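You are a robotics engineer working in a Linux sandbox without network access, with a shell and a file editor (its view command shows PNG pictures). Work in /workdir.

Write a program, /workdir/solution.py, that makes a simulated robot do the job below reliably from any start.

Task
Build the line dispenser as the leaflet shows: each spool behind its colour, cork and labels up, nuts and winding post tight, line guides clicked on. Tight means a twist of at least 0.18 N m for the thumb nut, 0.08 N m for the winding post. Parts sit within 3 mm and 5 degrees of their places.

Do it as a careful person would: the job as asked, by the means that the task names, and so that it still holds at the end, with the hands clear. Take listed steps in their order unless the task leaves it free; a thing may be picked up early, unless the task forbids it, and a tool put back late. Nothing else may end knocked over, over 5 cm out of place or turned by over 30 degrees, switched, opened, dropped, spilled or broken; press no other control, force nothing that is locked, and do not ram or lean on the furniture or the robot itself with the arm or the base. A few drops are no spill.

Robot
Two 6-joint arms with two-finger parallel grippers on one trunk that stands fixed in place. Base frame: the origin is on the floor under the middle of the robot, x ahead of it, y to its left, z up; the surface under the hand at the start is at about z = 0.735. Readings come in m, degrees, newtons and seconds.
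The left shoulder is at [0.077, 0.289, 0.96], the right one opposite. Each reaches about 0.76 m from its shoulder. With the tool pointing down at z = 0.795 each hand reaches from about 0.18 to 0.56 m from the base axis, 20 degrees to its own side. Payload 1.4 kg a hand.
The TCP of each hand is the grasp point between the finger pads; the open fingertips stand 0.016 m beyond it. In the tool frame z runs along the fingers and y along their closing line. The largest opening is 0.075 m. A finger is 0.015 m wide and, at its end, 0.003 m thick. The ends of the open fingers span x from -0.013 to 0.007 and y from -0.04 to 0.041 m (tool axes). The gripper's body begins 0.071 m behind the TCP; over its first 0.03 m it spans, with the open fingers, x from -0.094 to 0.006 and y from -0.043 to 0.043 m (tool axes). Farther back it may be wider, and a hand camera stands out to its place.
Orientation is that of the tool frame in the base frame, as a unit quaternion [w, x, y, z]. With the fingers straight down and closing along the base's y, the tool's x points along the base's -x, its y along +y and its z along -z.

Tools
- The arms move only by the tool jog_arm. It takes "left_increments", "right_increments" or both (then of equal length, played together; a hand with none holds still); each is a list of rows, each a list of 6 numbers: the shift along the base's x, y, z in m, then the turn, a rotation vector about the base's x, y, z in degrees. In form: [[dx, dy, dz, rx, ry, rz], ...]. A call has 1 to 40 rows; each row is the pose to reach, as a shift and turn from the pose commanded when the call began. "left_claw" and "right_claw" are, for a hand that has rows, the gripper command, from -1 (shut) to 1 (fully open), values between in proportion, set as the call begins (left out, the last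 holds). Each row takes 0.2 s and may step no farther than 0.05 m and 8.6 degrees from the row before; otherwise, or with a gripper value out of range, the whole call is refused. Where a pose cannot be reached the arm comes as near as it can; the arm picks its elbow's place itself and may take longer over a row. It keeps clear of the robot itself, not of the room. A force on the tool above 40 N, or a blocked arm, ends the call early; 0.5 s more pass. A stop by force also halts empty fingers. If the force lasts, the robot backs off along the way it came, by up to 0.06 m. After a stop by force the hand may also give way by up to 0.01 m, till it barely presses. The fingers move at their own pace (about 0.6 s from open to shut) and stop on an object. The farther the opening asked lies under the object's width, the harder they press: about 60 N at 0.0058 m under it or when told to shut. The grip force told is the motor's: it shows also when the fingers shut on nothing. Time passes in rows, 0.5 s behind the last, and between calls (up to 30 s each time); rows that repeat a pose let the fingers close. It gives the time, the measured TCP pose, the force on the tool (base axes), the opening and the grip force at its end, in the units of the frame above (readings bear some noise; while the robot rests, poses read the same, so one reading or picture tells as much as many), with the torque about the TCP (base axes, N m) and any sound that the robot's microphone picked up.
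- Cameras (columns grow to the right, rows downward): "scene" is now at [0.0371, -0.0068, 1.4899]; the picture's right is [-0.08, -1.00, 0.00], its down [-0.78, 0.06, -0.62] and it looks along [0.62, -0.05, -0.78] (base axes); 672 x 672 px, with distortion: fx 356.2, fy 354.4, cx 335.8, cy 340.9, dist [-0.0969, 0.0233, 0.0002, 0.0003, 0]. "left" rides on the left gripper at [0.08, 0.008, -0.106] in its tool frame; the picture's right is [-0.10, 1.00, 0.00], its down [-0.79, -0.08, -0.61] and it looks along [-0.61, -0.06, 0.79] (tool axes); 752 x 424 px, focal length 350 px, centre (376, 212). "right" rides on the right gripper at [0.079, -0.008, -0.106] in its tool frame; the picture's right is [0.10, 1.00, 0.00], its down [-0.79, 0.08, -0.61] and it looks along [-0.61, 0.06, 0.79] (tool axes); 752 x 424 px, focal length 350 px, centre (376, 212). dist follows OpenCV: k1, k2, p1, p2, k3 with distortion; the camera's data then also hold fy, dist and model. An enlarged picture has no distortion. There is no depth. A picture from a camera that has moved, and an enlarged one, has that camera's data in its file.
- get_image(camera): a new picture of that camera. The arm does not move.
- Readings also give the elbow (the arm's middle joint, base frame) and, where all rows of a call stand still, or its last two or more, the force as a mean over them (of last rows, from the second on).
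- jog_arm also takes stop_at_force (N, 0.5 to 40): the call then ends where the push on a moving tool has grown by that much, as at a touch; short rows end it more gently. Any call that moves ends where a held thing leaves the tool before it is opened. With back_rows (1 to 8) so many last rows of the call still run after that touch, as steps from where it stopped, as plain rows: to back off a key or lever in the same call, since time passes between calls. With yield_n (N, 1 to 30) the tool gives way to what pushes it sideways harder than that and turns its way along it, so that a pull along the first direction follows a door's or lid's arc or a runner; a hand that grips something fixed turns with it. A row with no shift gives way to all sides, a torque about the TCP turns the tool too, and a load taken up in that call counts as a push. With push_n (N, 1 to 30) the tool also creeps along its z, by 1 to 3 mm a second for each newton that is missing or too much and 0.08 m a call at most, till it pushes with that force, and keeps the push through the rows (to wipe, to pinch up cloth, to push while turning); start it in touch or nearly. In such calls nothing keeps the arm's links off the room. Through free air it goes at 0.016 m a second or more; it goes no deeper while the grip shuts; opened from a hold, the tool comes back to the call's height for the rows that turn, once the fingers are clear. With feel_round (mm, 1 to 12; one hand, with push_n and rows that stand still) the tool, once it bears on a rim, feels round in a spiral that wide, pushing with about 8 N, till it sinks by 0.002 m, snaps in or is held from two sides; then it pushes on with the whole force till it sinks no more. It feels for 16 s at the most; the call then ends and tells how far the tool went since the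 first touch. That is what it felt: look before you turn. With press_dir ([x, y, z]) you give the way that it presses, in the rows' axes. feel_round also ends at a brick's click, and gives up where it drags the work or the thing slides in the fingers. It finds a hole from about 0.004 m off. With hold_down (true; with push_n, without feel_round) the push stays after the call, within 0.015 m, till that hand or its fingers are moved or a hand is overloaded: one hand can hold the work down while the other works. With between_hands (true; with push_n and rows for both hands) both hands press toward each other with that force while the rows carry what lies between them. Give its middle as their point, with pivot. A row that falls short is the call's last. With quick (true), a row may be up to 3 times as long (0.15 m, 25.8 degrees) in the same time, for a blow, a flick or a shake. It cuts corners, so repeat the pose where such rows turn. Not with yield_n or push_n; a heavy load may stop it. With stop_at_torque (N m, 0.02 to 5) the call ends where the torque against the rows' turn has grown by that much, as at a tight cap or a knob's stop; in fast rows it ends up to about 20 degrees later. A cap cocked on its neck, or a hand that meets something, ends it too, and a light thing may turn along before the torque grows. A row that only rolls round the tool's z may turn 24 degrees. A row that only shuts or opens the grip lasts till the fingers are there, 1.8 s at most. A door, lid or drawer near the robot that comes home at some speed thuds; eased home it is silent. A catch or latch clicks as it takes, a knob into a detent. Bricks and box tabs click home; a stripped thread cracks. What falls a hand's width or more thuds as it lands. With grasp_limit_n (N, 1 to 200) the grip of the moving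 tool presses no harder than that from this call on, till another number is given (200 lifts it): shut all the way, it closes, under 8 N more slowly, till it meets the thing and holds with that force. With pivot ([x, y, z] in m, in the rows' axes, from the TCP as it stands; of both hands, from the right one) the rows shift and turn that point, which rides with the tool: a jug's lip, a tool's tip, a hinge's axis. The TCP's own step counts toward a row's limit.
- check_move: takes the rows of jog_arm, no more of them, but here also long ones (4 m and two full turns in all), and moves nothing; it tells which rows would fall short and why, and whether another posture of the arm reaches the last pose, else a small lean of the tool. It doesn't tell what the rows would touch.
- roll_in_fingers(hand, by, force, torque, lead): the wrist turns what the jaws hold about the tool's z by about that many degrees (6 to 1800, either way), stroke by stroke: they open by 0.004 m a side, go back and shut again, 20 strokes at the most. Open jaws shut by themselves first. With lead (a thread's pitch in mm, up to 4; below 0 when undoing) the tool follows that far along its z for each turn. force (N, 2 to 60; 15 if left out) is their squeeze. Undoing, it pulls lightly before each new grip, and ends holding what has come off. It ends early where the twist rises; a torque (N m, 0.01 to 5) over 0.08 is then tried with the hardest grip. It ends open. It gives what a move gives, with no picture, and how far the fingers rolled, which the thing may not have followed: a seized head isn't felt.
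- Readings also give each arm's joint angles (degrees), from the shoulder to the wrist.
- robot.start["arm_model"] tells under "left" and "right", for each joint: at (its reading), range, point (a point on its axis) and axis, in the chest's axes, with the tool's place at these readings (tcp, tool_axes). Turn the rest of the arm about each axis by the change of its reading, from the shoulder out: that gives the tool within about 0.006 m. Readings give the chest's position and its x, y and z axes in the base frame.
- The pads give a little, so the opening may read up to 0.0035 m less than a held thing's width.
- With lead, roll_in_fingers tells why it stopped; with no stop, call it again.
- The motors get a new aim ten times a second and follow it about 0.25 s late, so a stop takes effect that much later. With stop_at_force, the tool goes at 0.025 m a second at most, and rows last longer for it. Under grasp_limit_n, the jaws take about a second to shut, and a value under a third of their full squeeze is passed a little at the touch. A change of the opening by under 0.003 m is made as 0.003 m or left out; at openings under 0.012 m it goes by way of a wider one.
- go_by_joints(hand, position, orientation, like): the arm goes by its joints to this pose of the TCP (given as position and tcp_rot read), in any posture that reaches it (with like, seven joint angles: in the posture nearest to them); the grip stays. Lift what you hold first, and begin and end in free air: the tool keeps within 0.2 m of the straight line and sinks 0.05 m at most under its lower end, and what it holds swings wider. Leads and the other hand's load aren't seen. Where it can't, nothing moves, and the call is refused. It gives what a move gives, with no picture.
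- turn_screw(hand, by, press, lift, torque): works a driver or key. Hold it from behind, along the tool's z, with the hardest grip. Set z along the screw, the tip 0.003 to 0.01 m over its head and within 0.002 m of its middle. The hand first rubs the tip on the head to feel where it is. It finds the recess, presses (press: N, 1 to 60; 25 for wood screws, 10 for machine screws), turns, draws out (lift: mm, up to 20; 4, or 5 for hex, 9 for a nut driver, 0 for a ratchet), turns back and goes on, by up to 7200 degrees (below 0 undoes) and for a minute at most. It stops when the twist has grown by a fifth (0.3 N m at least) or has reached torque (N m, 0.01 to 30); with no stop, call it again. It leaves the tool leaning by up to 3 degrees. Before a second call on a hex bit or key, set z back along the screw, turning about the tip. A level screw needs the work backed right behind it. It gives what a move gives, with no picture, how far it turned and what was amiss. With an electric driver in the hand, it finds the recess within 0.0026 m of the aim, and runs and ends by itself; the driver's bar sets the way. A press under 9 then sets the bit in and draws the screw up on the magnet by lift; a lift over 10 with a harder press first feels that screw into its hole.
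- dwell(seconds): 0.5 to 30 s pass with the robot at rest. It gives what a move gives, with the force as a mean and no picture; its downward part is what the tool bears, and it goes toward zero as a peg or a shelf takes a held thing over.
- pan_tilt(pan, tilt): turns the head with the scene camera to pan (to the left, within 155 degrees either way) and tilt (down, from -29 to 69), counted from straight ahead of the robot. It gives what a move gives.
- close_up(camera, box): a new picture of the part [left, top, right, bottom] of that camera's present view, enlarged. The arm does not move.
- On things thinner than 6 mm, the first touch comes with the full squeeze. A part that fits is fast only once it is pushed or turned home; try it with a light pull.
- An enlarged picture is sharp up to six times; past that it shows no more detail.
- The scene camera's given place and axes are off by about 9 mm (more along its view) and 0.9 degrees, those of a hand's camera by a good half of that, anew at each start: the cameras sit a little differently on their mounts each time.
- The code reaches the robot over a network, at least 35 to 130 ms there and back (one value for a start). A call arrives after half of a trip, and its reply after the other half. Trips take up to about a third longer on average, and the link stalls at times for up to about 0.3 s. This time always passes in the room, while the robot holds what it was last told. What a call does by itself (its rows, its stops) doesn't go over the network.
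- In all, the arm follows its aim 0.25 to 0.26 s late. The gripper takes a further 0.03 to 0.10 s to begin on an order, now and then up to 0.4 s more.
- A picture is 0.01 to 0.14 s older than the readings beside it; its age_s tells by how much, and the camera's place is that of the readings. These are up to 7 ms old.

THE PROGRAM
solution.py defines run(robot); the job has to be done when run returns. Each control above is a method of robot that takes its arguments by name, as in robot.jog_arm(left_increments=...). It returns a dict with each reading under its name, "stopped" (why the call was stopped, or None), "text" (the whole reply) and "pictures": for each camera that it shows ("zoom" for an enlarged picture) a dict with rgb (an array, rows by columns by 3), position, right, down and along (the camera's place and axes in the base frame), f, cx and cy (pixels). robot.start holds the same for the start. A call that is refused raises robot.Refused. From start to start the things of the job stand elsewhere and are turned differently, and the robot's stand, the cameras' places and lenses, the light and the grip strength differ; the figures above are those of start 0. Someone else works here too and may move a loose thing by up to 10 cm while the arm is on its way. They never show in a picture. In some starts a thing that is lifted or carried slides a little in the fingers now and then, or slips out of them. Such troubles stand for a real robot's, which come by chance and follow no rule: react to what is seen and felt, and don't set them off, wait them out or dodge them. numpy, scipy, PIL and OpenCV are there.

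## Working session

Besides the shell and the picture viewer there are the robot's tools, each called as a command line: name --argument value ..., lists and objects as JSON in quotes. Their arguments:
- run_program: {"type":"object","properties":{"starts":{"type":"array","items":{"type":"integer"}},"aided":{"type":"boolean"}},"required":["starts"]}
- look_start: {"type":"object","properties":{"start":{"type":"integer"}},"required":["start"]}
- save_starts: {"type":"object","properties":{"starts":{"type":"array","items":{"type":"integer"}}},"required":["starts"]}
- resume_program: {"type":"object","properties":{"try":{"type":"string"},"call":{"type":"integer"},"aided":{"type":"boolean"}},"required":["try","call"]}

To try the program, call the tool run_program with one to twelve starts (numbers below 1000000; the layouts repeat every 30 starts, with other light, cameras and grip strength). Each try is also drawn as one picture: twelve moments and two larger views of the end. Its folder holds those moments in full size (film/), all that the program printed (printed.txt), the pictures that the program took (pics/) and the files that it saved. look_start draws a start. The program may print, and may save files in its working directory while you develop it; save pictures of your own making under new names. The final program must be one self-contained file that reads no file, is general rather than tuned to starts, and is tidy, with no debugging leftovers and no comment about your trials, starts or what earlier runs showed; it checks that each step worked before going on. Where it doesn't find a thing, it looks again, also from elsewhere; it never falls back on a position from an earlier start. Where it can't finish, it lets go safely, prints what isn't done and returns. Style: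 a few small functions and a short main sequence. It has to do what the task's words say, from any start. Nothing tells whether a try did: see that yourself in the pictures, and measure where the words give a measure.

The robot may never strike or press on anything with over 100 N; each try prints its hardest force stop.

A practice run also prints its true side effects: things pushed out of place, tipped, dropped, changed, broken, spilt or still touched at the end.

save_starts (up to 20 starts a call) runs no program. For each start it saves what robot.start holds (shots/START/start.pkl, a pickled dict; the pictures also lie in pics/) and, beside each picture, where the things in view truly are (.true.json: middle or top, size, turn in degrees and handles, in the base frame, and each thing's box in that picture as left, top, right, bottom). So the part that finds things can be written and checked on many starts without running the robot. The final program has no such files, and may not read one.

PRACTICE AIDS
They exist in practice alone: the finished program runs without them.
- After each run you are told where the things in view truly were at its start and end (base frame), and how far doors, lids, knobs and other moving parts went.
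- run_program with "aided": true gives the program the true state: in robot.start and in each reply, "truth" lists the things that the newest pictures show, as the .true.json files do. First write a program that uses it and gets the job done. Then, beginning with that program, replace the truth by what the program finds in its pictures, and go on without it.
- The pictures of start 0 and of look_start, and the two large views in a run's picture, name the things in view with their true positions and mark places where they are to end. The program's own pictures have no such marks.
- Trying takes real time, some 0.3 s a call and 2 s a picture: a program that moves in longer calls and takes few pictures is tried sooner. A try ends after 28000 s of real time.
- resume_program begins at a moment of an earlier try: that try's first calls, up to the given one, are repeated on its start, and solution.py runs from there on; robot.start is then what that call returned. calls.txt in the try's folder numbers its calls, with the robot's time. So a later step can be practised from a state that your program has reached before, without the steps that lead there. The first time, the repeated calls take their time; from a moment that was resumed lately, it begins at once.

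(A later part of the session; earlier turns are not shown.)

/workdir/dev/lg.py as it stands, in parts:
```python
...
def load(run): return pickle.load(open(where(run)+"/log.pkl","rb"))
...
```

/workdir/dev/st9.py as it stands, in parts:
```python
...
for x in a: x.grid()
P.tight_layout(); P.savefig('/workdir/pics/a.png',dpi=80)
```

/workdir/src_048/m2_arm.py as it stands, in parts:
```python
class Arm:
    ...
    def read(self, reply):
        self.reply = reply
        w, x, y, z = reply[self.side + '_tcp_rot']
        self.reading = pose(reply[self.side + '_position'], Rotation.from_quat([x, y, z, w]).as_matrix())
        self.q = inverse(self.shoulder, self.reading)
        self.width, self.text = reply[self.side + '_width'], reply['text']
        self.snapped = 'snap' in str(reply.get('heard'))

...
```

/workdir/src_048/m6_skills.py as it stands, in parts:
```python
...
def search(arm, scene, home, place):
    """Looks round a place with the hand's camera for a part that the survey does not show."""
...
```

run_program --starts '[442,443,444,445,446,447,448,449,450,451,452]'

```text
start 442: the program ran to its end; ended at 1766 s after 992 calls; force stops 0; side effects: none; picture: runs/049_start442/film.png
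truly, at the start (base frame, m): dispenser base middle [0.386, 0.122, 0.769], turned 25.0 degrees; brake disc middle [0.425, 0.339, 0.74], turned -98.0 degrees; suture spool middle [0.595, 0.456, 0.749], turned -134.0 degrees; brake disc middle [0.549, 0.317, 0.74], turned 121.0 degrees; brake disc middle [0.629, 0.293, 0.74], turned -59.0 degrees; suture spool middle [0.495, 0.436, 0.749], turned -79.0 degrees; thumb nut middle [0.501, -0.082, 0.747], turned 27.0 degrees; line guide middle [0.421, -0.123, 0.755], turned -55.0 degrees; thumb nut middle [0.533, -0.144, 0.747], turned 27.0 degrees; line guide middle [0.445, -0.169, 0.755], turned -75.0 degrees; thumb nut middle [0.565, -0.206, 0.747], turned 27.0 degrees; line guide middle [0.468, -0.215, 0.755], turned -58.0 degrees; winding post middle [0.496, -0.258, 0.77], turned 27.0 degrees; fittings tray middle [0.491, -0.171, 0.74], turned -63.0 degrees
truly, at the end (base frame, m): dispenser base middle [0.371, 0.046, 0.769], turned 52.0 degrees; suture spool middle [0.292, -0.009, 0.771], turned -169.0 degrees; suture spool middle [0.341, 0.054, 0.771], turned -135.0 degrees; suture spool middle [0.39, 0.117, 0.771], turned -122.0 degrees; thumb nut middle [0.292, -0.01, 0.793], turned -29.0 degrees; line guide middle [0.333, -0.041, 0.763], turned -128.0 degrees; thumb nut middle [0.341, 0.054, 0.793], turned -112.0 degrees; line guide middle [0.382, 0.022, 0.763], turned -127.0 degrees; thumb nut middle [0.39, 0.117, 0.793], turned 85.0 degrees; line guide middle [0.431, 0.085, 0.763], turned -127.0 degrees; winding post middle [0.472, 0.119, 0.778], turned 92.0 degrees; fittings tray middle [0.491, -0.171, 0.74], turned -63.0 degrees; tissue box middle [0.257, -0.835, 0.886], turned 176.0 degrees
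The line dispenser is built.

start 443: the program ran to its end; ended at 1753 s after 1056 calls; force stops 0; side effects: none; picture: runs/049_start443/film.png
truly, at the start (base frame, m): dispenser base middle [0.537, 0.064, 0.769], turned -26.0 degrees; brake disc middle [0.444, 0.487, 0.74], turned 15.0 degrees; suture spool middle [0.608, 0.312, 0.749], turned -100.0 degrees; suture spool middle [0.708, 0.408, 0.749], turned -61.0 degrees; brake disc middle [0.681, 0.328, 0.74], turned -66.0 degrees; suture spool middle [0.326, 0.413, 0.749], turned -52.0 degrees; thumb nut middle [0.485, -0.13, 0.747], turned 8.0 degrees; line guide middle [0.395, -0.142, 0.755], turned -74.0 degrees; thumb nut middle [0.494, -0.199, 0.747], turned 8.0 degrees; line guide middle [0.402, -0.193, 0.755], turned -94.0 degrees; thumb nut middle [0.503, -0.268, 0.747], turned 8.0 degrees; line guide middle [0.409, -0.245, 0.755], turned -77.0 degrees; winding post middle [0.421, -0.295, 0.77], turned 8.0 degrees; fittings tray middle [0.445, -0.211, 0.74], turned -82.0 degrees
truly, at the end (base frame, m): dispenser base middle [0.384, 0.107, 0.769], turned 54.0 degrees; suture spool middle [0.307, 0.049, 0.771], turned -144.0 degrees; suture spool middle [0.355, 0.114, 0.771], turned -101.0 degrees; suture spool middle [0.402, 0.179, 0.771], turned -74.0 degrees; thumb nut middle [0.355, 0.114, 0.793], turned 111.0 degrees; line guide middle [0.35, 0.018, 0.763], turned -126.0 degrees; thumb nut middle [0.308, 0.049, 0.793], turned 33.0 degrees; line guide middle [0.397, 0.083, 0.763], turned -126.0 degrees; thumb nut middle [0.402, 0.178, 0.793], turned 75.0 degrees; line guide middle [0.444, 0.147, 0.763], turned 54.0 degrees; winding post middle [0.484, 0.182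, 0.778], turned 112.0 degrees; fittings tray middle [0.445, -0.211, 0.74], turned -82.0 degrees; tissue box middle [0.207, -0.885, 0.886], turned 176.0 degrees
The line dispenser is built.

start 444: the program ran to its end; ended at 1917 s after 1074 calls; force stops 0; side effects: none; picture: runs/049_start444/film.png
truly, at the start (base frame, m): dispenser base middle [0.495, 0.019, 0.769], turned -71.0 degrees; brake disc middle [0.498, 0.221, 0.74], turned -110.0 degrees; suture spool middle [0.54, 0.313, 0.749], turned -115.0 degrees; brake disc middle [0.579, 0.218, 0.74], turned -120.0 degrees; suture spool middle [0.739, 0.312, 0.749], turned -103.0 degrees; brake disc middle [0.641, 0.175, 0.74], turned 167.0 degrees; suture spool middle [0.452, 0.325, 0.749], turned -69.0 degrees; thumb nut middle [0.549, -0.262, 0.747], turned 12.0 degrees; line guide middle [0.461, -0.281, 0.755], turned -70.0 degrees; thumb nut middle [0.564, -0.331, 0.747], turned 12.0 degrees; line guide middle [0.472, -0.332, 0.755], turned -90.0 degrees; thumb nut middle [0.579, -0.399, 0.747], turned 12.0 degrees; line guide middle [0.483, -0.383, 0.755], turned -73.0 degrees; winding post middle [0.499, -0.432, 0.77], turned 12.0 degrees; fittings tray middle [0.516, -0.346, 0.74], turned -78.0 degrees
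truly, at the end (base frame, m): dispenser base middle [0.358, -0.013, 0.769], turned -75.0 degrees; suture spool middle [0.361, 0.083, 0.771], turned -100.0 degrees; brake disc middle [0.381, 0.007, 0.752], turned -163.0 degrees; suture spool middle [0.382, 0.007, 0.771], turned -143.0 degrees; suture spool middle [0.403, -0.07, 0.771], turned -116.0 degrees; thumb nut middle [0.36, 0.084, 0.793], turned 41.0 degrees; line guide middle [0.331, -0.007, 0.763], turned -75.0 degrees; thumb nut middle [0.382, 0.007, 0.793], turned -49.0 degrees; line guide middle [0.353, -0.084, 0.763], turned -75.0 degrees; thumb nut middle [0.403, -0.071, 0.793], turned -49.0 degrees; line guide middle [0.31, 0.07, 0.763], turned -75.0 degrees; winding post middle [0.355, -0.138, 0.778], turned 62.0 degrees; fittings tray middle [0.516, -0.346, 0.74], turned -78.0 degrees
The line dispenser is built.

start 445: the program ran to its end; ended at 2668 s after 1507 calls; force stops 0; side effects: none; picture: runs/049_start445/film.png
truly, at the start (base frame, m): dispenser base middle [0.492, 0.137, 0.769], turned -9.0 degrees; brake disc middle [0.384, 0.289, 0.74], turned 130.0 degrees; suture spool middle [0.556, 0.284, 0.749], turned -122.0 degrees; brake disc middle [0.729, 0.432, 0.74], turned 132.0 degrees; suture spool middle [0.728, 0.263, 0.749], turned -87.0 degrees; brake disc middle [0.407, 0.002, 0.74], turned -141.0 degrees; suture spool middle [0.514, 0.396, 0.749], turned -59.0 degrees; thumb nut middle [0.57, -0.174, 0.747], turned 20.0 degrees; line guide middle [0.485, -0.206, 0.755], turned -62.0 degrees; thumb nut middle [0.594, -0.24, 0.747], turned 20.0 degrees; line guide middle [0.503, -0.255, 0.755], turned -82.0 degrees; thumb nut middle [0.618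, -0.306, 0.747], turned 20.0 degrees; line guide middle [0.521, -0.303, 0.755], turned -65.0 degrees; winding post middle [0.544, -0.349, 0.77], turned 20.0 degrees; fittings tray middle [0.549, -0.262, 0.74], turned -70.0 degrees
truly, at the end (base frame, m): dispenser base middle [0.354, 0.005, 0.769], turned -81.0 degrees; suture spool middle [0.366, 0.101, 0.771], turned -173.0 degrees; suture spool middle [0.379, 0.022, 0.771], turned -139.0 degrees; brake disc middle [0.379, 0.021, 0.752], turned -169.0 degrees; suture spool middle [0.392, -0.057, 0.771], turned 139.0 degrees; thumb nut middle [0.367, 0.1, 0.793], turned 10.0 degrees; line guide middle [0.315, 0.092, 0.763], turned -81.0 degrees; thumb nut middle [0.379, 0.021, 0.793], turned 132.0 degrees; line guide middle [0.328, 0.013, 0.763], turned -81.0 degrees; thumb nut middle [0.392, -0.058, 0.793], turned 19.0 degrees; line guide middle [0.341, -0.066, 0.763], turned -81.0 degrees; winding post middle [0.337, -0.119, 0.778], turned -32.0 degrees
The line dispenser is built.

start 446: the program ran to its end; ended at 1831 s after 1018 calls; force stops 0; side effects: none; picture: runs/049_start446/film.png
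truly, at the start (base frame, m): dispenser base middle [0.487, 0.056, 0.769], turned -24.0 degrees; brake disc middle [0.42, 0.271, 0.74], turned 45.0 degrees; suture spool middle [0.588, 0.4, 0.749], turned -123.0 degrees; brake disc middle [0.685, 0.179, 0.74], turned -130.0 degrees; suture spool middle [0.731, 0.294, 0.749], turned -88.0 degrees; brake disc middle [0.706, 0.042, 0.74], turned 60.0 degrees; suture spool middle [0.406, 0.384, 0.749], turned -63.0 degrees; thumb nut middle [0.611, -0.212, 0.747], turned -20.0 degrees; line guide middle [0.526, -0.182, 0.755], turned -102.0 degrees; thumb nut middle [0.587, -0.278, 0.747], turned -20.0 degrees; line guide middle [0.508, -0.231, 0.755], turned -122.0 degrees; thumb nut middle [0.564, -0.344, 0.747], turned -20.0 degrees; line guide middle [0.491, -0.28, 0.755], turned -105.0 degrees; winding post middle [0.479, -0.33, 0.77], turned -20.0 degrees; fittings tray middle [0.538, -0.266, 0.74], turned -110.0 degrees
truly, at the end (base frame, m): dispenser base middle [0.342, -0.004, 0.769], turned -69.0 degrees; suture spool middle [0.335, 0.092, 0.771], turned -167.0 degrees; suture spool middle [0.364, 0.017, 0.771], turned -127.0 degrees; suture spool middle [0.392, -0.057, 0.771], turned 174.0 degrees; thumb nut middle [0.392, -0.058, 0.793], turned -3.0 degrees; line guide middle [0.287, 0.073, 0.763], turned -69.0 degrees; thumb nut middle [0.364, 0.017, 0.793], turned -79.0 degrees; line guide middle [0.315, -0.001, 0.763], turned -69.0 degrees; thumb nut middle [0.335, 0.092, 0.793], turned 28.0 degrees; line guide middle [0.343, -0.076, 0.763], turned -69.0 degrees; winding post middle [0.35, -0.129, 0.778], turned 28.0 degrees
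The line dispenser is built.

start 447: the program ran to its end; ended at 1906 s after 1078 calls; force stops 1, the hardest at 40 N; side effects: none; picture: runs/049_start447/film.png
truly, at the start (base frame, m): dispenser base middle [0.511, 0.057, 0.769], turned 1.0 degrees; brake disc middle [0.295, 0.376, 0.74], turned 46.0 degrees; suture spool middle [0.633, 0.37, 0.749], turned 87.0 degrees; brake disc middle [0.605, 0.223, 0.74], turned -37.0 degrees; suture spool middle [0.756, 0.423, 0.749], turned -62.0 degrees; brake disc middle [0.437, 0.223, 0.74], turned 121.0 degrees; suture spool middle [0.425, 0.375, 0.749], turned -31.0 degrees; thumb nut middle [0.59, -0.129, 0.747], turned -4.0 degrees; line guide middle [0.5, -0.122, 0.755], turned -86.0 degrees; thumb nut middle [0.585, -0.199, 0.747], turned -4.0 degrees; line guide middle [0.496, -0.174, 0.755], turned -106.0 degrees; thumb nut middle [0.58, -0.268, 0.747], turned -4.0 degrees; line guide middle [0.493, -0.226, 0.755], turned -89.0 degrees; winding post middle [0.494, -0.277, 0.77], turned -4.0 degrees; fittings tray middle [0.535, -0.2, 0.74], turned -94.0 degrees
truly, at the end (base frame, m): dispenser base middle [0.331, -0.014, 0.769], turned 93.0 degrees; suture spool middle [0.308, -0.107, 0.771], turned 63.0 degrees; suture spool middle [0.304, -0.027, 0.771], turned 79.0 degrees; suture spool middle [0.299, 0.053, 0.771], turned -126.0 degrees; thumb nut middle [0.299, 0.052, 0.793], turned 20.0 degrees; line guide middle [0.36, -0.105, 0.763], turned -87.0 degrees; thumb nut middle [0.304, -0.027, 0.793], turned 20.0 degrees; line guide middle [0.356, -0.025, 0.763], turned -87.0 degrees; thumb nut middle [0.308, -0.107, 0.793], turned -73.0 degrees; line guide middle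 [0.351, 0.055, 0.763], turned -87.0 degrees; winding post middle [0.36, 0.108, 0.778], turned 143.0 degrees; fittings tray middle [0.535, -0.2, 0.74], turned -94.0 degrees; tissue box middle [0.257, -0.835, 0.886], turned 176.0 degrees
The line dispenser is built.

start 448: the program ran to its end; ended at 1991 s after 1149 calls; force stops 0; side effects: none; picture: runs/049_start448/film.png
truly, at the start (base frame, m): dispenser base middle [0.569, 0.096, 0.769], turned -103.0 degrees; brake disc middle [0.448, 0.428, 0.74], turned -136.0 degrees; suture spool middle [0.44, 0.309, 0.749], turned -121.0 degrees; brake disc middle [0.349, 0.059, 0.74], turned 115.0 degrees; suture spool middle [0.594, 0.475, 0.749], turned -88.0 degrees; brake disc middle [0.461, 0.498, 0.74], turned 55.0 degrees; suture spool middle [0.334, 0.308, 0.749], turned -40.0 degrees; thumb nut middle [0.505, -0.13, 0.747], turned 18.0 degrees; line guide middle [0.419, -0.157, 0.755], turned -64.0 degrees; thumb nut middle [0.526, -0.196, 0.747], turned 18.0 degrees; line guide middle [0.435, -0.207, 0.755], turned -84.0 degrees; thumb nut middle [0.548, -0.263, 0.747], turned 18.0 degrees; line guide middle [0.451, -0.256, 0.755], turned -67.0 degrees; winding post middle [0.472, -0.303, 0.77], turned 18.0 degrees; fittings tray middle [0.48, -0.217, 0.74], turned -72.0 degrees
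truly, at the end (base frame, m): dispenser base middle [0.375, 0.081, 0.769], turned -92.0 degrees; suture spool middle [0.406, 0.172, 0.771], turned -142.0 degrees; suture spool middle [0.403, 0.092, 0.771], turned -136.0 degrees; suture spool middle [0.401, 0.012, 0.771], turned -83.0 degrees; thumb nut middle [0.404, 0.092, 0.793], turned 120.0 degrees; line guide middle [0.354, 0.174, 0.763], turned -92.0 degrees; thumb nut middle [0.406, 0.172, 0.793], turned 55.0 degrees; line guide middle [0.352, 0.094, 0.763], turned -92.0 degrees; thumb nut middle [0.401, 0.012, 0.793], turned 39.0 degrees; line guide middle [0.349, 0.014, 0.763], turned -92.0 degrees; winding post middle [0.336, -0.038, 0.778], turned 70.0 degrees; fittings tray middle [0.48, -0.217, 0.74], turned -72.0 degrees
The line dispenser is built.

start 449: the program ran to its end; ended at 2168 s after 1221 calls; force stops 0; side effects: none; picture: runs/049_start449/film.png
truly, at the start (base frame, m): dispenser base middle [0.601, -0.072, 0.769], turned -92.0 degrees; brake disc middle [0.473, -0.075, 0.74], turned 176.0 degrees; suture spool middle [0.463, 0.149, 0.749], turned -101.0 degrees; brake disc middle [0.413, 0.063, 0.74], turned 45.0 degrees; suture spool middle [0.608, 0.244, 0.749], turned -78.0 degrees; brake disc middle [0.486, 0.053, 0.74], turned -158.0 degrees; suture spool middle [0.518, 0.296, 0.749], turned -46.0 degrees; thumb nut middle [0.461, -0.206, 0.747], turned -1.0 degrees; line guide middle [0.371, -0.204, 0.755], turned -83.0 degrees; thumb nut middle [0.46, -0.276, 0.747], turned -1.0 degrees; line guide middle [0.37, -0.256, 0.755], turned -103.0 degrees; thumb nut middle [0.459, -0.346, 0.747], turned -1.0 degrees; line guide middle [0.37,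 -0.308, 0.755], turned -86.0 degrees; winding post middle [0.374, -0.359, 0.77], turned -1.0 degrees; fittings tray middle [0.41, -0.28, 0.74], turned -91.0 degrees
truly, at the end (base frame, m): dispenser base middle [0.373, 0.014, 0.769], turned -95.0 degrees; suture spool middle [0.408, 0.103, 0.771], turned -100.0 degrees; suture spool middle [0.401, 0.023, 0.771], turned -119.0 degrees; suture spool middle [0.395, -0.057, 0.771], turned -176.0 degrees; thumb nut middle [0.395, -0.057, 0.793], turned 4.0 degrees; line guide middle [0.35, 0.027, 0.763], turned -94.0 degrees; thumb nut middle [0.402, 0.023, 0.793], turned 113.0 degrees; line guide middle [0.357, 0.107, 0.763], turned -95.0 degrees; thumb nut middle [0.408, 0.103, 0.793], turned 165.0 degrees; line guide middle [0.343, -0.052, 0.763], turned -95.0 degrees; winding post middle [0.327, -0.103, 0.778], turned 48.0 degrees; fittings tray middle [0.409, -0.28, 0.74], turned -91.0 degrees
The line dispenser is built.

start 450: the program ran to its end; ended at 1835 s after 1041 calls; force stops 0; side effects: none; picture: runs/049_start450/film.png
truly, at the start (base frame, m): dispenser base middle [0.594, 0.046, 0.769], turned -77.0 degrees; brake disc middle [0.441, 0.266, 0.74], turned 13.0 degrees; suture spool middle [0.656, 0.267, 0.749], turned -114.0 degrees; brake disc middle [0.447, -0.003, 0.74], turned -73.0 degrees; suture spool middle [0.602, 0.354, 0.749], turned -99.0 degrees; brake disc middle [0.571, 0.278, 0.74], turned 177.0 degrees; suture spool middle [0.49, 0.338, 0.749], turned -89.0 degrees; thumb nut middle [0.626, -0.243, 0.747], turned -24.0 degrees; line guide middle [0.544, -0.207, 0.755], turned -106.0 degrees; thumb nut middle [0.597, -0.307, 0.747], turned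 -24.0 degrees; line guide middle [0.523, -0.254, 0.755], turned -126.0 degrees; thumb nut middle [0.569, -0.371, 0.747], turned -24.0 degrees; line guide middle [0.501, -0.301, 0.755], turned -109.0 degrees; winding post middle [0.485, -0.35, 0.77], turned -24.0 degrees; fittings tray middle [0.55, -0.291, 0.74], turned -114.0 degrees
truly, at the end (base frame, m): dispenser base middle [0.324, -0.024, 0.769], turned -89.0 degrees; suture spool middle [0.35, 0.069, 0.771], turned -139.0 degrees; suture spool middle [0.351, -0.012, 0.771], turned 178.0 degrees; suture spool middle [0.353, -0.092, 0.771], turned 118.0 degrees; thumb nut middle [0.353, -0.091, 0.793], turned -18.0 degrees; line guide middle [0.301, -0.092, 0.763], turned -89.0 degrees; thumb nut middle [0.352, -0.011, 0.793], turned -3.0 degrees; line guide middle [0.3, -0.012, 0.763], turned -89.0 degrees; thumb nut middle [0.35, 0.069, 0.793], turned -11.0 degrees; line guide middle [0.298, 0.068, 0.763], turned -90.0 degrees; winding post middle [0.289, -0.144, 0.778], turned 12.0 degrees
The line dispenser is built.

start 451: the program ran to its end; ended at 1681 s after 972 calls; force stops 0; side effects: none; picture: runs/049_start451/film.png
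truly, at the start (base frame, m): dispenser base middle [0.434, 0.145, 0.769], turned -143.0 degrees; brake disc middle [0.375, 0.332, 0.74], turned -3.0 degrees; suture spool middle [0.539, 0.446, 0.749], turned -120.0 degrees; brake disc middle [0.528, 0.329, 0.74], turned 154.0 degrees; suture spool middle [0.682, 0.349, 0.749], turned -58.0 degrees; brake disc middle [0.45, 0.344, 0.74], turned -145.0 degrees; suture spool middle [0.447, 0.419, 0.749], turned -65.0 degrees; thumb nut middle [0.461, -0.146, 0.747], turned 23.0 degrees; line guide middle [0.378, -0.181, 0.755], turned -59.0 degrees; thumb nut middle [0.488, -0.211, 0.747], turned 23.0 degrees; line guide middle [0.398, -0.229, 0.755], turned -79.0 degrees; thumb nut middle [0.515, -0.276, 0.747], turned 23.0 degrees; line guide middle [0.418, -0.277, 0.755], turned -62.0 degrees; winding post middle [0.442, -0.322, 0.77], turned 23.0 degrees; fittings tray middle [0.444, -0.235, 0.74], turned -67.0 degrees
truly, at the end (base frame, m): dispenser base middle [0.388, 0.168, 0.769], turned -122.0 degrees; suture spool middle [0.461, 0.231, 0.771], turned 126.0 degrees; brake disc middle [0.461, 0.231, 0.752], turned 142.0 degrees; suture spool middle [0.418, 0.163, 0.771], turned -101.0 degrees; suture spool middle [0.376, 0.096, 0.771], turned -112.0 degrees; thumb nut middle [0.461, 0.231, 0.793], turned 71.0 degrees; line guide middle [0.417, 0.258, 0.763], turned -122.0 degrees; thumb nut middle [0.418, 0.163, 0.793], turned 54.0 degrees; line guide middle [0.374, 0.19, 0.763], turned -121.0 degrees; thumb nut middle [0.376, 0.095, 0.793], turned 49.0 degrees; line guide middle [0.332, 0.122, 0.763], turned 58.0 degrees; winding post middle [0.294, 0.085, 0.778], turned 88.0 degrees; fittings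 tray middle [0.444, -0.235, 0.74], turned -67.0 degrees; tissue box middle [0.207, -0.885, 0.886], turned 176.0 degrees
The line dispenser is built.

start 452: the program ran to its end; ended at 2128 s after 1207 calls; force stops 1, the hardest at 40 N; side effects: none; picture: runs/049_start452/film.png
truly, at the start (base frame, m): dispenser base middle [0.465, 0.144, 0.769], turned -178.0 degrees; brake disc middle [0.554, 0.426, 0.74], turned -81.0 degrees; suture spool middle [0.576, 0.32, 0.749], turned -113.0 degrees; brake disc middle [0.686, 0.123, 0.74], turned 43.0 degrees; suture spool middle [0.656, 0.376, 0.749], turned -85.0 degrees; brake disc middle [0.409, 0.259, 0.74], turned 73.0 degrees; suture spool middle [0.473, 0.36, 0.749], turned -48.0 degrees; thumb nut middle [0.61, -0.069, 0.747], turned -25.0 degrees; line guide middle [0.529, -0.032, 0.755], turned -107.0 degrees; thumb nut middle [0.581, -0.133, 0.747], turned -25.0 degrees; line guide middle [0.507, -0.079, 0.755], turned -127.0 degrees; thumb nut middle [0.552, -0.197, 0.747], turned -25.0 degrees; line guide middle [0.485, -0.127, 0.755], turned -110.0 degrees; winding post middle [0.469, -0.175, 0.77], turned -25.0 degrees; tissue box middle [0.257, -0.835, 0.886], turned 176.0 degrees
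truly, at the end (base frame, m): dispenser base middle [0.34, 0.105, 0.769], turned 96.0 degrees; suture spool middle [0.321, 0.011, 0.771], turned -161.0 degrees; suture spool middle [0.313, 0.091, 0.771], turned -169.0 degrees; suture spool middle [0.305, 0.171, 0.771], turned -67.0 degrees; thumb nut middle [0.305, 0.17, 0.793], turned -96.0 degrees; line guide middle [0.357, 0.175, 0.763], turned -84.0 degrees; thumb nut middle [0.313, 0.09, 0.793], turned 101.0 degrees; line guide middle [0.365, 0.096, 0.763], turned -84.0 degrees; thumb nut middle [0.322, 0.011, 0.793], turned -8.0 degrees; line guide middle [0.373, 0.016, 0.763], turned -84.0 degrees; winding post middle [0.364, 0.228, 0.778], turned 21.0 degrees; tissue box middle [0.257, -0.835, 0.886], turned 176.0 degrees
The line dispenser is built.
```

```bash
cd /workdir; cat > dev/chk049.py <<'E'
import numpy as np
# base x,y,yaw ; spools ; nuts ; guides (x,y,yaw) ; post   (mm, copied from the end truth)
D={442:((371,46,52),[(292,-9),(341,54),(390,117)],[(292,-10),(341,54),(390,117)],[(333,-41,-128),(382,22,-127),(431,85,-127)],(472,119)),
443:((384,107,54),[(307,49),(355,114),(402,179)],[(355,114),(308,49),(402,178)],[(350,18,-126),(397,83,-126),(444,147,54)],(484,182)),
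444:((358,-13,-75),[(361,83),(382,7),(403,-70)],[(360,84),(382,7),(403,-71)],[(331,-7,-75),(353,-84,-75),(310,70,-75)],(355,-138)),
445:((354,5,-81),[(366,101),(379,22),(392,-57)],[(367,100),(379,21),(392,-58)],[(315,92,-81),(328,13,-81),(341,-66,-81)],(337,-119)),
446:((342,-4,-69),[(335,92),(364,17),(392,-57)],[(392,-58),(364,17),(335,92)],[(287,73,-69),(315,-1,-69),(343,-76,-69)],(350,-129)),
447:((331,-14,93),[(308,-107),(304,-27),(299,53)],[(299,52),(304,-27),(308,-107)],[(360,-105,-87),(356,-25,-87),(351,55,-87)],(360,108)),
448:((375,81,-92),[(406,172),(403,92),(401,12)],[(404,92),(406,172),(401,12)],[(354,174,-92),(352,94,-92),(349,14,-92)],(336,-38)),
449:((373,14,-95),[(408,103),(401,23),(395,-57)],[(395,-57),(402,23),(408,103)],[(350,27,-94),(357,107,-95),(343,-52,-95)],(327,-103)),
450:((324,-24,-89),[(350,69),(351,-12),(353,-92)],[(353,-91),(352,-11),(350,69)],[(301,-92,-89),(300,-12,-89),(298,68,-90)],(289,-144)),
451:((388,168,-122),[(461,231),(418,163),(376,96)],[(461,231),(418,163),(376,95)],[(417,258,-122),(374,190,-121),(332,122,58)],(294,85)),
452:((340,105,96),[(321,11),(313,91),(305,171)],[(305,170),(313,90),(322,11)],[(357,175,-84),(365,96,-84),(373,16,-84)],(364,228))}
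X=np.array([-92,-12,68.])
for k,(b,s,n,g,p) in D.items():
    a=np.radians(b[2]); R=np.array([[np.cos(a),np.sin(a)],[-np.sin(a),np.cos(a)]]); L=lambda q:R@(np.array(q[:2])-b[:2])
    off=lambda q,y:min(np.hypot(*(L(q)-[x,y])) for x in X)
    print(k,'spool order',[int(abs(L(q)[0]-X).argmin()) for q in s],'worst mm: spool %.1f nut %.1f guide %.1f post %.1f'%(max(off(q,28) for q in s),max(off(q,28) for q in n),max(off(q,-24.1) for q in g),np.hypot(*(L(p)-[120.4,-36]))),'guide deg',max(abs((q[2]-b[2]+90)%180-90) for q in g))
E
python dev/chk049.py; ls runs/049_start447/pics | tail -12; ls runs/049_start447
```

```text
442 spool order [0, 1, 2] worst mm: spool 0.8 nut 0.8 guide 0.9 post 1.5 guide deg 1
443 spool order [0, 1, 2] worst mm: spool 0.9 nut 0.8 guide 1.0 post 1.2 guide deg 0
444 spool order [0, 1, 2] worst mm: spool 1.5 nut 1.5 guide 1.1 post 0.9 guide deg 0
445 spool order [0, 1, 2] worst mm: spool 1.5 nut 0.8 guide 0.8 post 0.6 guide deg 0
446 spool order [0, 1, 2] worst mm: spool 0.7 nut 0.8 guide 0.9 post 1.6 guide deg 0
447 spool order [0, 1, 2] worst mm: spool 0.7 nut 0.7 guide 0.5 post 0.7 guide deg 0
448 spool order [0, 1, 2] worst mm: spool 0.4 nut 0.6 guide 0.7 post 1.2 guide deg 0
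449 spool order [0, 1, 2] worst mm: spool 1.1 nut 0.9 guide 1.1 post 0.4 guide deg 1
450 spool order [0, 1, 2] worst mm: spool 0.9 nut 0.7 guide 0.5 post 1.5 guide deg 1
451 spool order [0, 1, 2] worst mm: spool 0.6 nut 0.6 guide 1.2 post 0.3 guide deg 1
452 spool order [0, 1, 2] worst mm: spool 1.3 nut 0.5 guide 0.6 post 0.9 guide deg 0
985_right.json
985_right.png
988_zoom.json
988_zoom.png
990_zoom.json
990_zoom.png
995_right.json
995_right.png
997_right.json
997_right.png
999_right.json
999_right.png
calls.txt
film
film.png
pics
printed.txt
solution.py
```

```bash
cd /workdir; cat > dev/ends.py <<'E'
import glob,sys,cv2,numpy as np,os
tiles=[]
for d in sorted(glob.glob(f'/workdir/runs/{sys.argv[1]}*')):
    ps=sorted((p for p in glob.glob(d+'/pics/*.png') if p.endswith(('left.png','right.png'))),key=lambda p:int(os.path.basename(p).split('_')[0]))
    im=cv2.imread(ps[-2]); im=cv2.resize(im,(600,338),interpolation=cv2.INTER_AREA)
    cv2.putText(im,d[-3:],(5,25),0,.9,(0,0,255),2); tiles.append(im)
while len(tiles)%3: tiles.append(tiles[0]*0)
cv2.imwrite('/workdir/pics/ends.png',np.vstack([np.hstack(tiles[i:i+3]) for i in range(0,len(tiles),3)]))
E
python dev/ends.py 049
```

```text
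(no output)
```

View /workdir/pics/ends.png

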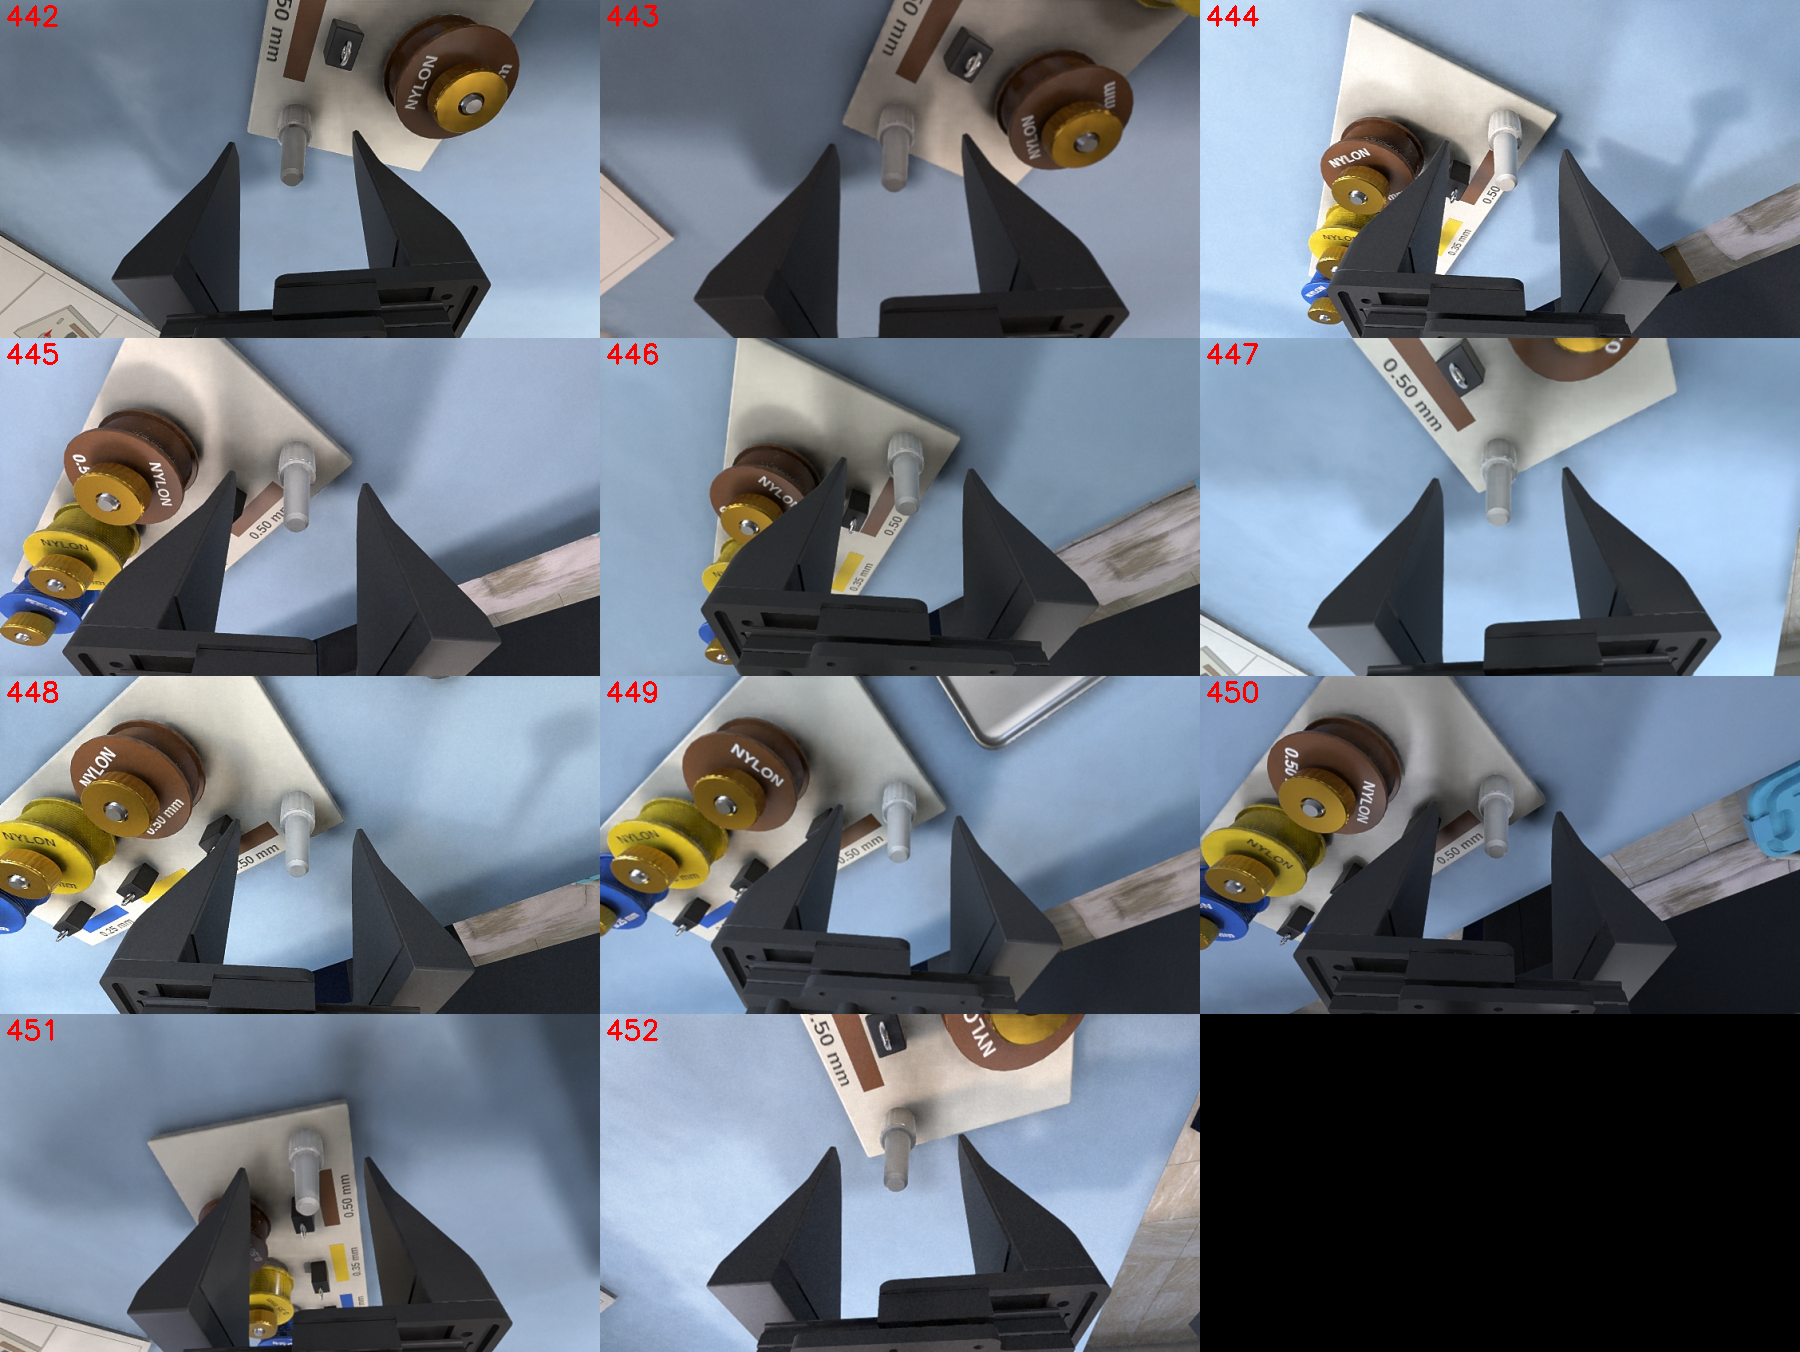

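```bash
cd /workdir; cat runs/049_start447/pics/988_zoom.json | head -c 600; echo; cat > dev/ends2.py <<'E'
import glob,sys,cv2,numpy as np,os,json,re
exec(re.search(r'D=\{.*?\}\n',open(f'/workdir/dev/chk{sys.argv[1]}.py').read(),re.S)[0])
rows=[]
def proj(j,P):
    d=P-np.array(j['position']); z=d@j['along']; return np.array([d@j['right']/z*j['f']+j['cx'],d@j['down']/z*j['f']+j['cy']]),z
for d in sorted(glob.glob(f'/workdir/runs/{sys.argv[1]}*')):
    k=int(d[-3:]); b=D[k][0]; a=np.radians(b[2]); R=np.array([[np.cos(a),-np.sin(a)],[np.sin(a),np.cos(a)]])
    ps=sorted(glob.glob(d+'/pics/*_zoom.png'),key=lambda p:int(os.path.basename(p).split('_')[0]))
    js=[json.load(open(p[:-3]+'json')) for p in ps]; js=[j.get('camera',j) if 'position' not in j else j for j in js]
    row=[]
    for slot,x in enumerate((-92,-12,68)):
        P=np.r_[(R@[x,28]+b[:2])/1e3,.77]
        hits=[]
        for p,j in zip(ps,js):
            if j['position'][2]>1.3: continue
            px,z=proj(j,P)
            if z>0 and abs(px-[j['cx'],j['cy']]).max()<1e4:
                im=None
                h,w=cv2.imread(p).shape[:2]
                if abs(px-[w/2,h/2]).max()<w*.27 and z<.24: hits.append(p)
        row.append(hits)
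    # the last close look at a pin before any later pin or part is looked at
    allh=sorted(((int(os.path.basename(p).split('_')[0]),s,p) for s,h in enumerate(row) for p in h))
    runs=[]
    for n,s,p in allh:
        if runs and runs[-1][0]==s and n-runs[-1][2]<45: runs[-1]=(s,p,n)
        else: runs.append((s,p,n))
    tiles=[cv2.resize(cv2.imread(p),(150,150),interpolation=cv2.INTER_AREA) for s,p,n in runs[:12]]
    tiles+=[tiles[0]*0]*(12-len(tiles)); r=np.hstack(tiles); cv2.putText(r,str(k),(3,20),0,.7,(0,0,255),2); rows.append(r)
cv2.imwrite('/workdir/pics/ends.png',np.vstack(rows))
E
python dev/ends2.py 049
```

```text
{"position": [0.4093, -0.1636, 0.901], "right": [0.108, 0.9941, 0.0166], "down": [0.7469, -0.0922, 0.6586], "along": [0.6561, -0.0587, -0.7523], "f": 741.5, "cx": 382.4, "cy": 347.7, "age_s": 0.033}
```

View /workdir/pics/ends.png

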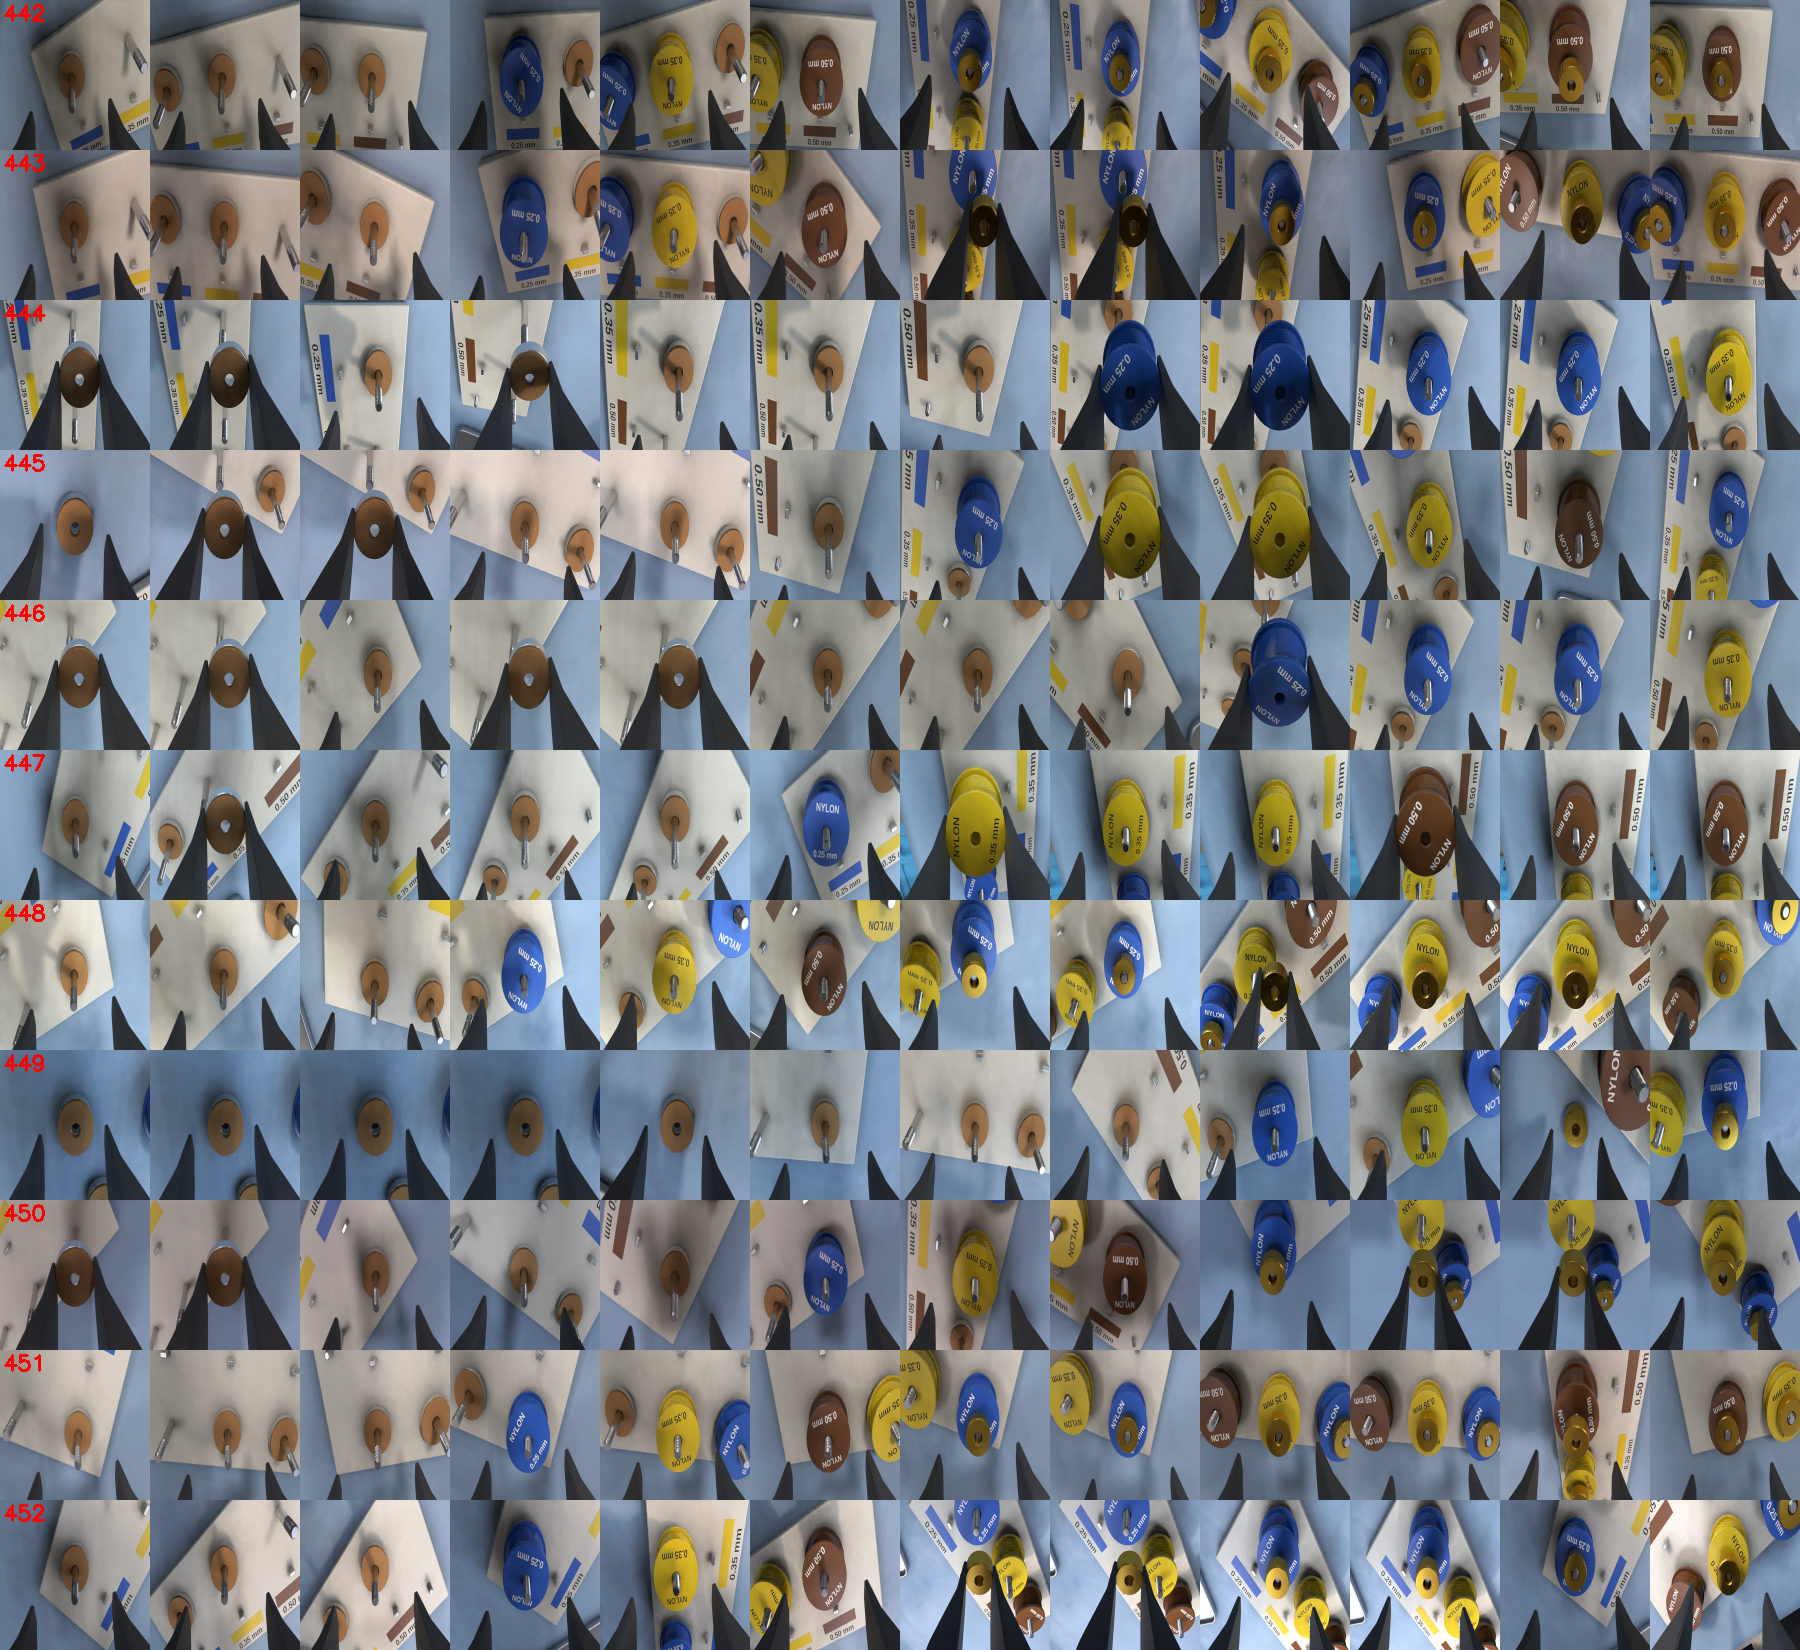

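```bash
cd /workdir; for s in 442 443 444 445 446 447 448 449 450 451 452; do echo "== $s: $(grep -vE '^[0-9]+ [0-9.]+ s [a-z_]+$' runs/049_start$s/calls.txt | cut -c1-150 | head -8)"; done; cat > dev/surv.py <<'E'
import glob,sys,cv2,numpy as np,os,json
d=glob.glob(f'/workdir/runs/{sys.argv[1]}*')[0]; lo,hi=map(int,sys.argv[2].split('-')); step=int(sys.argv[3]) if len(sys.argv)>3 else 1
ps=sorted(glob.glob(d+'/pics/*_zoom.png'),key=lambda p:int(os.path.basename(p).split('_')[0]))
ps=[p for p in ps if json.load(open(p[:-3]+'json'))['position'][2]>1.3]
tiles=[]
for a,b in list(zip(ps[::2],ps[1::2])):
    n=int(os.path.basename(a).split('_')[0])
    if not lo<=n<=hi: continue
    A,B=cv2.imread(a),cv2.imread(b); h,w=A.shape[:2]; im=np.hstack([A,B[:,int(w*.15):]])[int(h*.1):int(h*.75),int(w*.35):int(w*1.45)]
    im=cv2.resize(im,(360,213),interpolation=cv2.INTER_AREA); cv2.putText(im,str(n),(3,18),0,.6,(0,0,255),2); tiles.append(im)
tiles=tiles[::step]
while len(tiles)%5: tiles.append(tiles[0]*0)
cv2.imwrite('/workdir/pics/a.png',np.vstack([np.hstack(tiles[i:i+5]) for i in range(0,len(tiles),5)])); print(len(tiles))
E
python dev/surv.py 049_start445 0-2000
```

```text
== 442: 
== 443: 
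== 444: 
== 445: 
== 446: 
== 447: 
== 448: 
== 449: 
== 450: 
== 451: 
== 452: 
60
```

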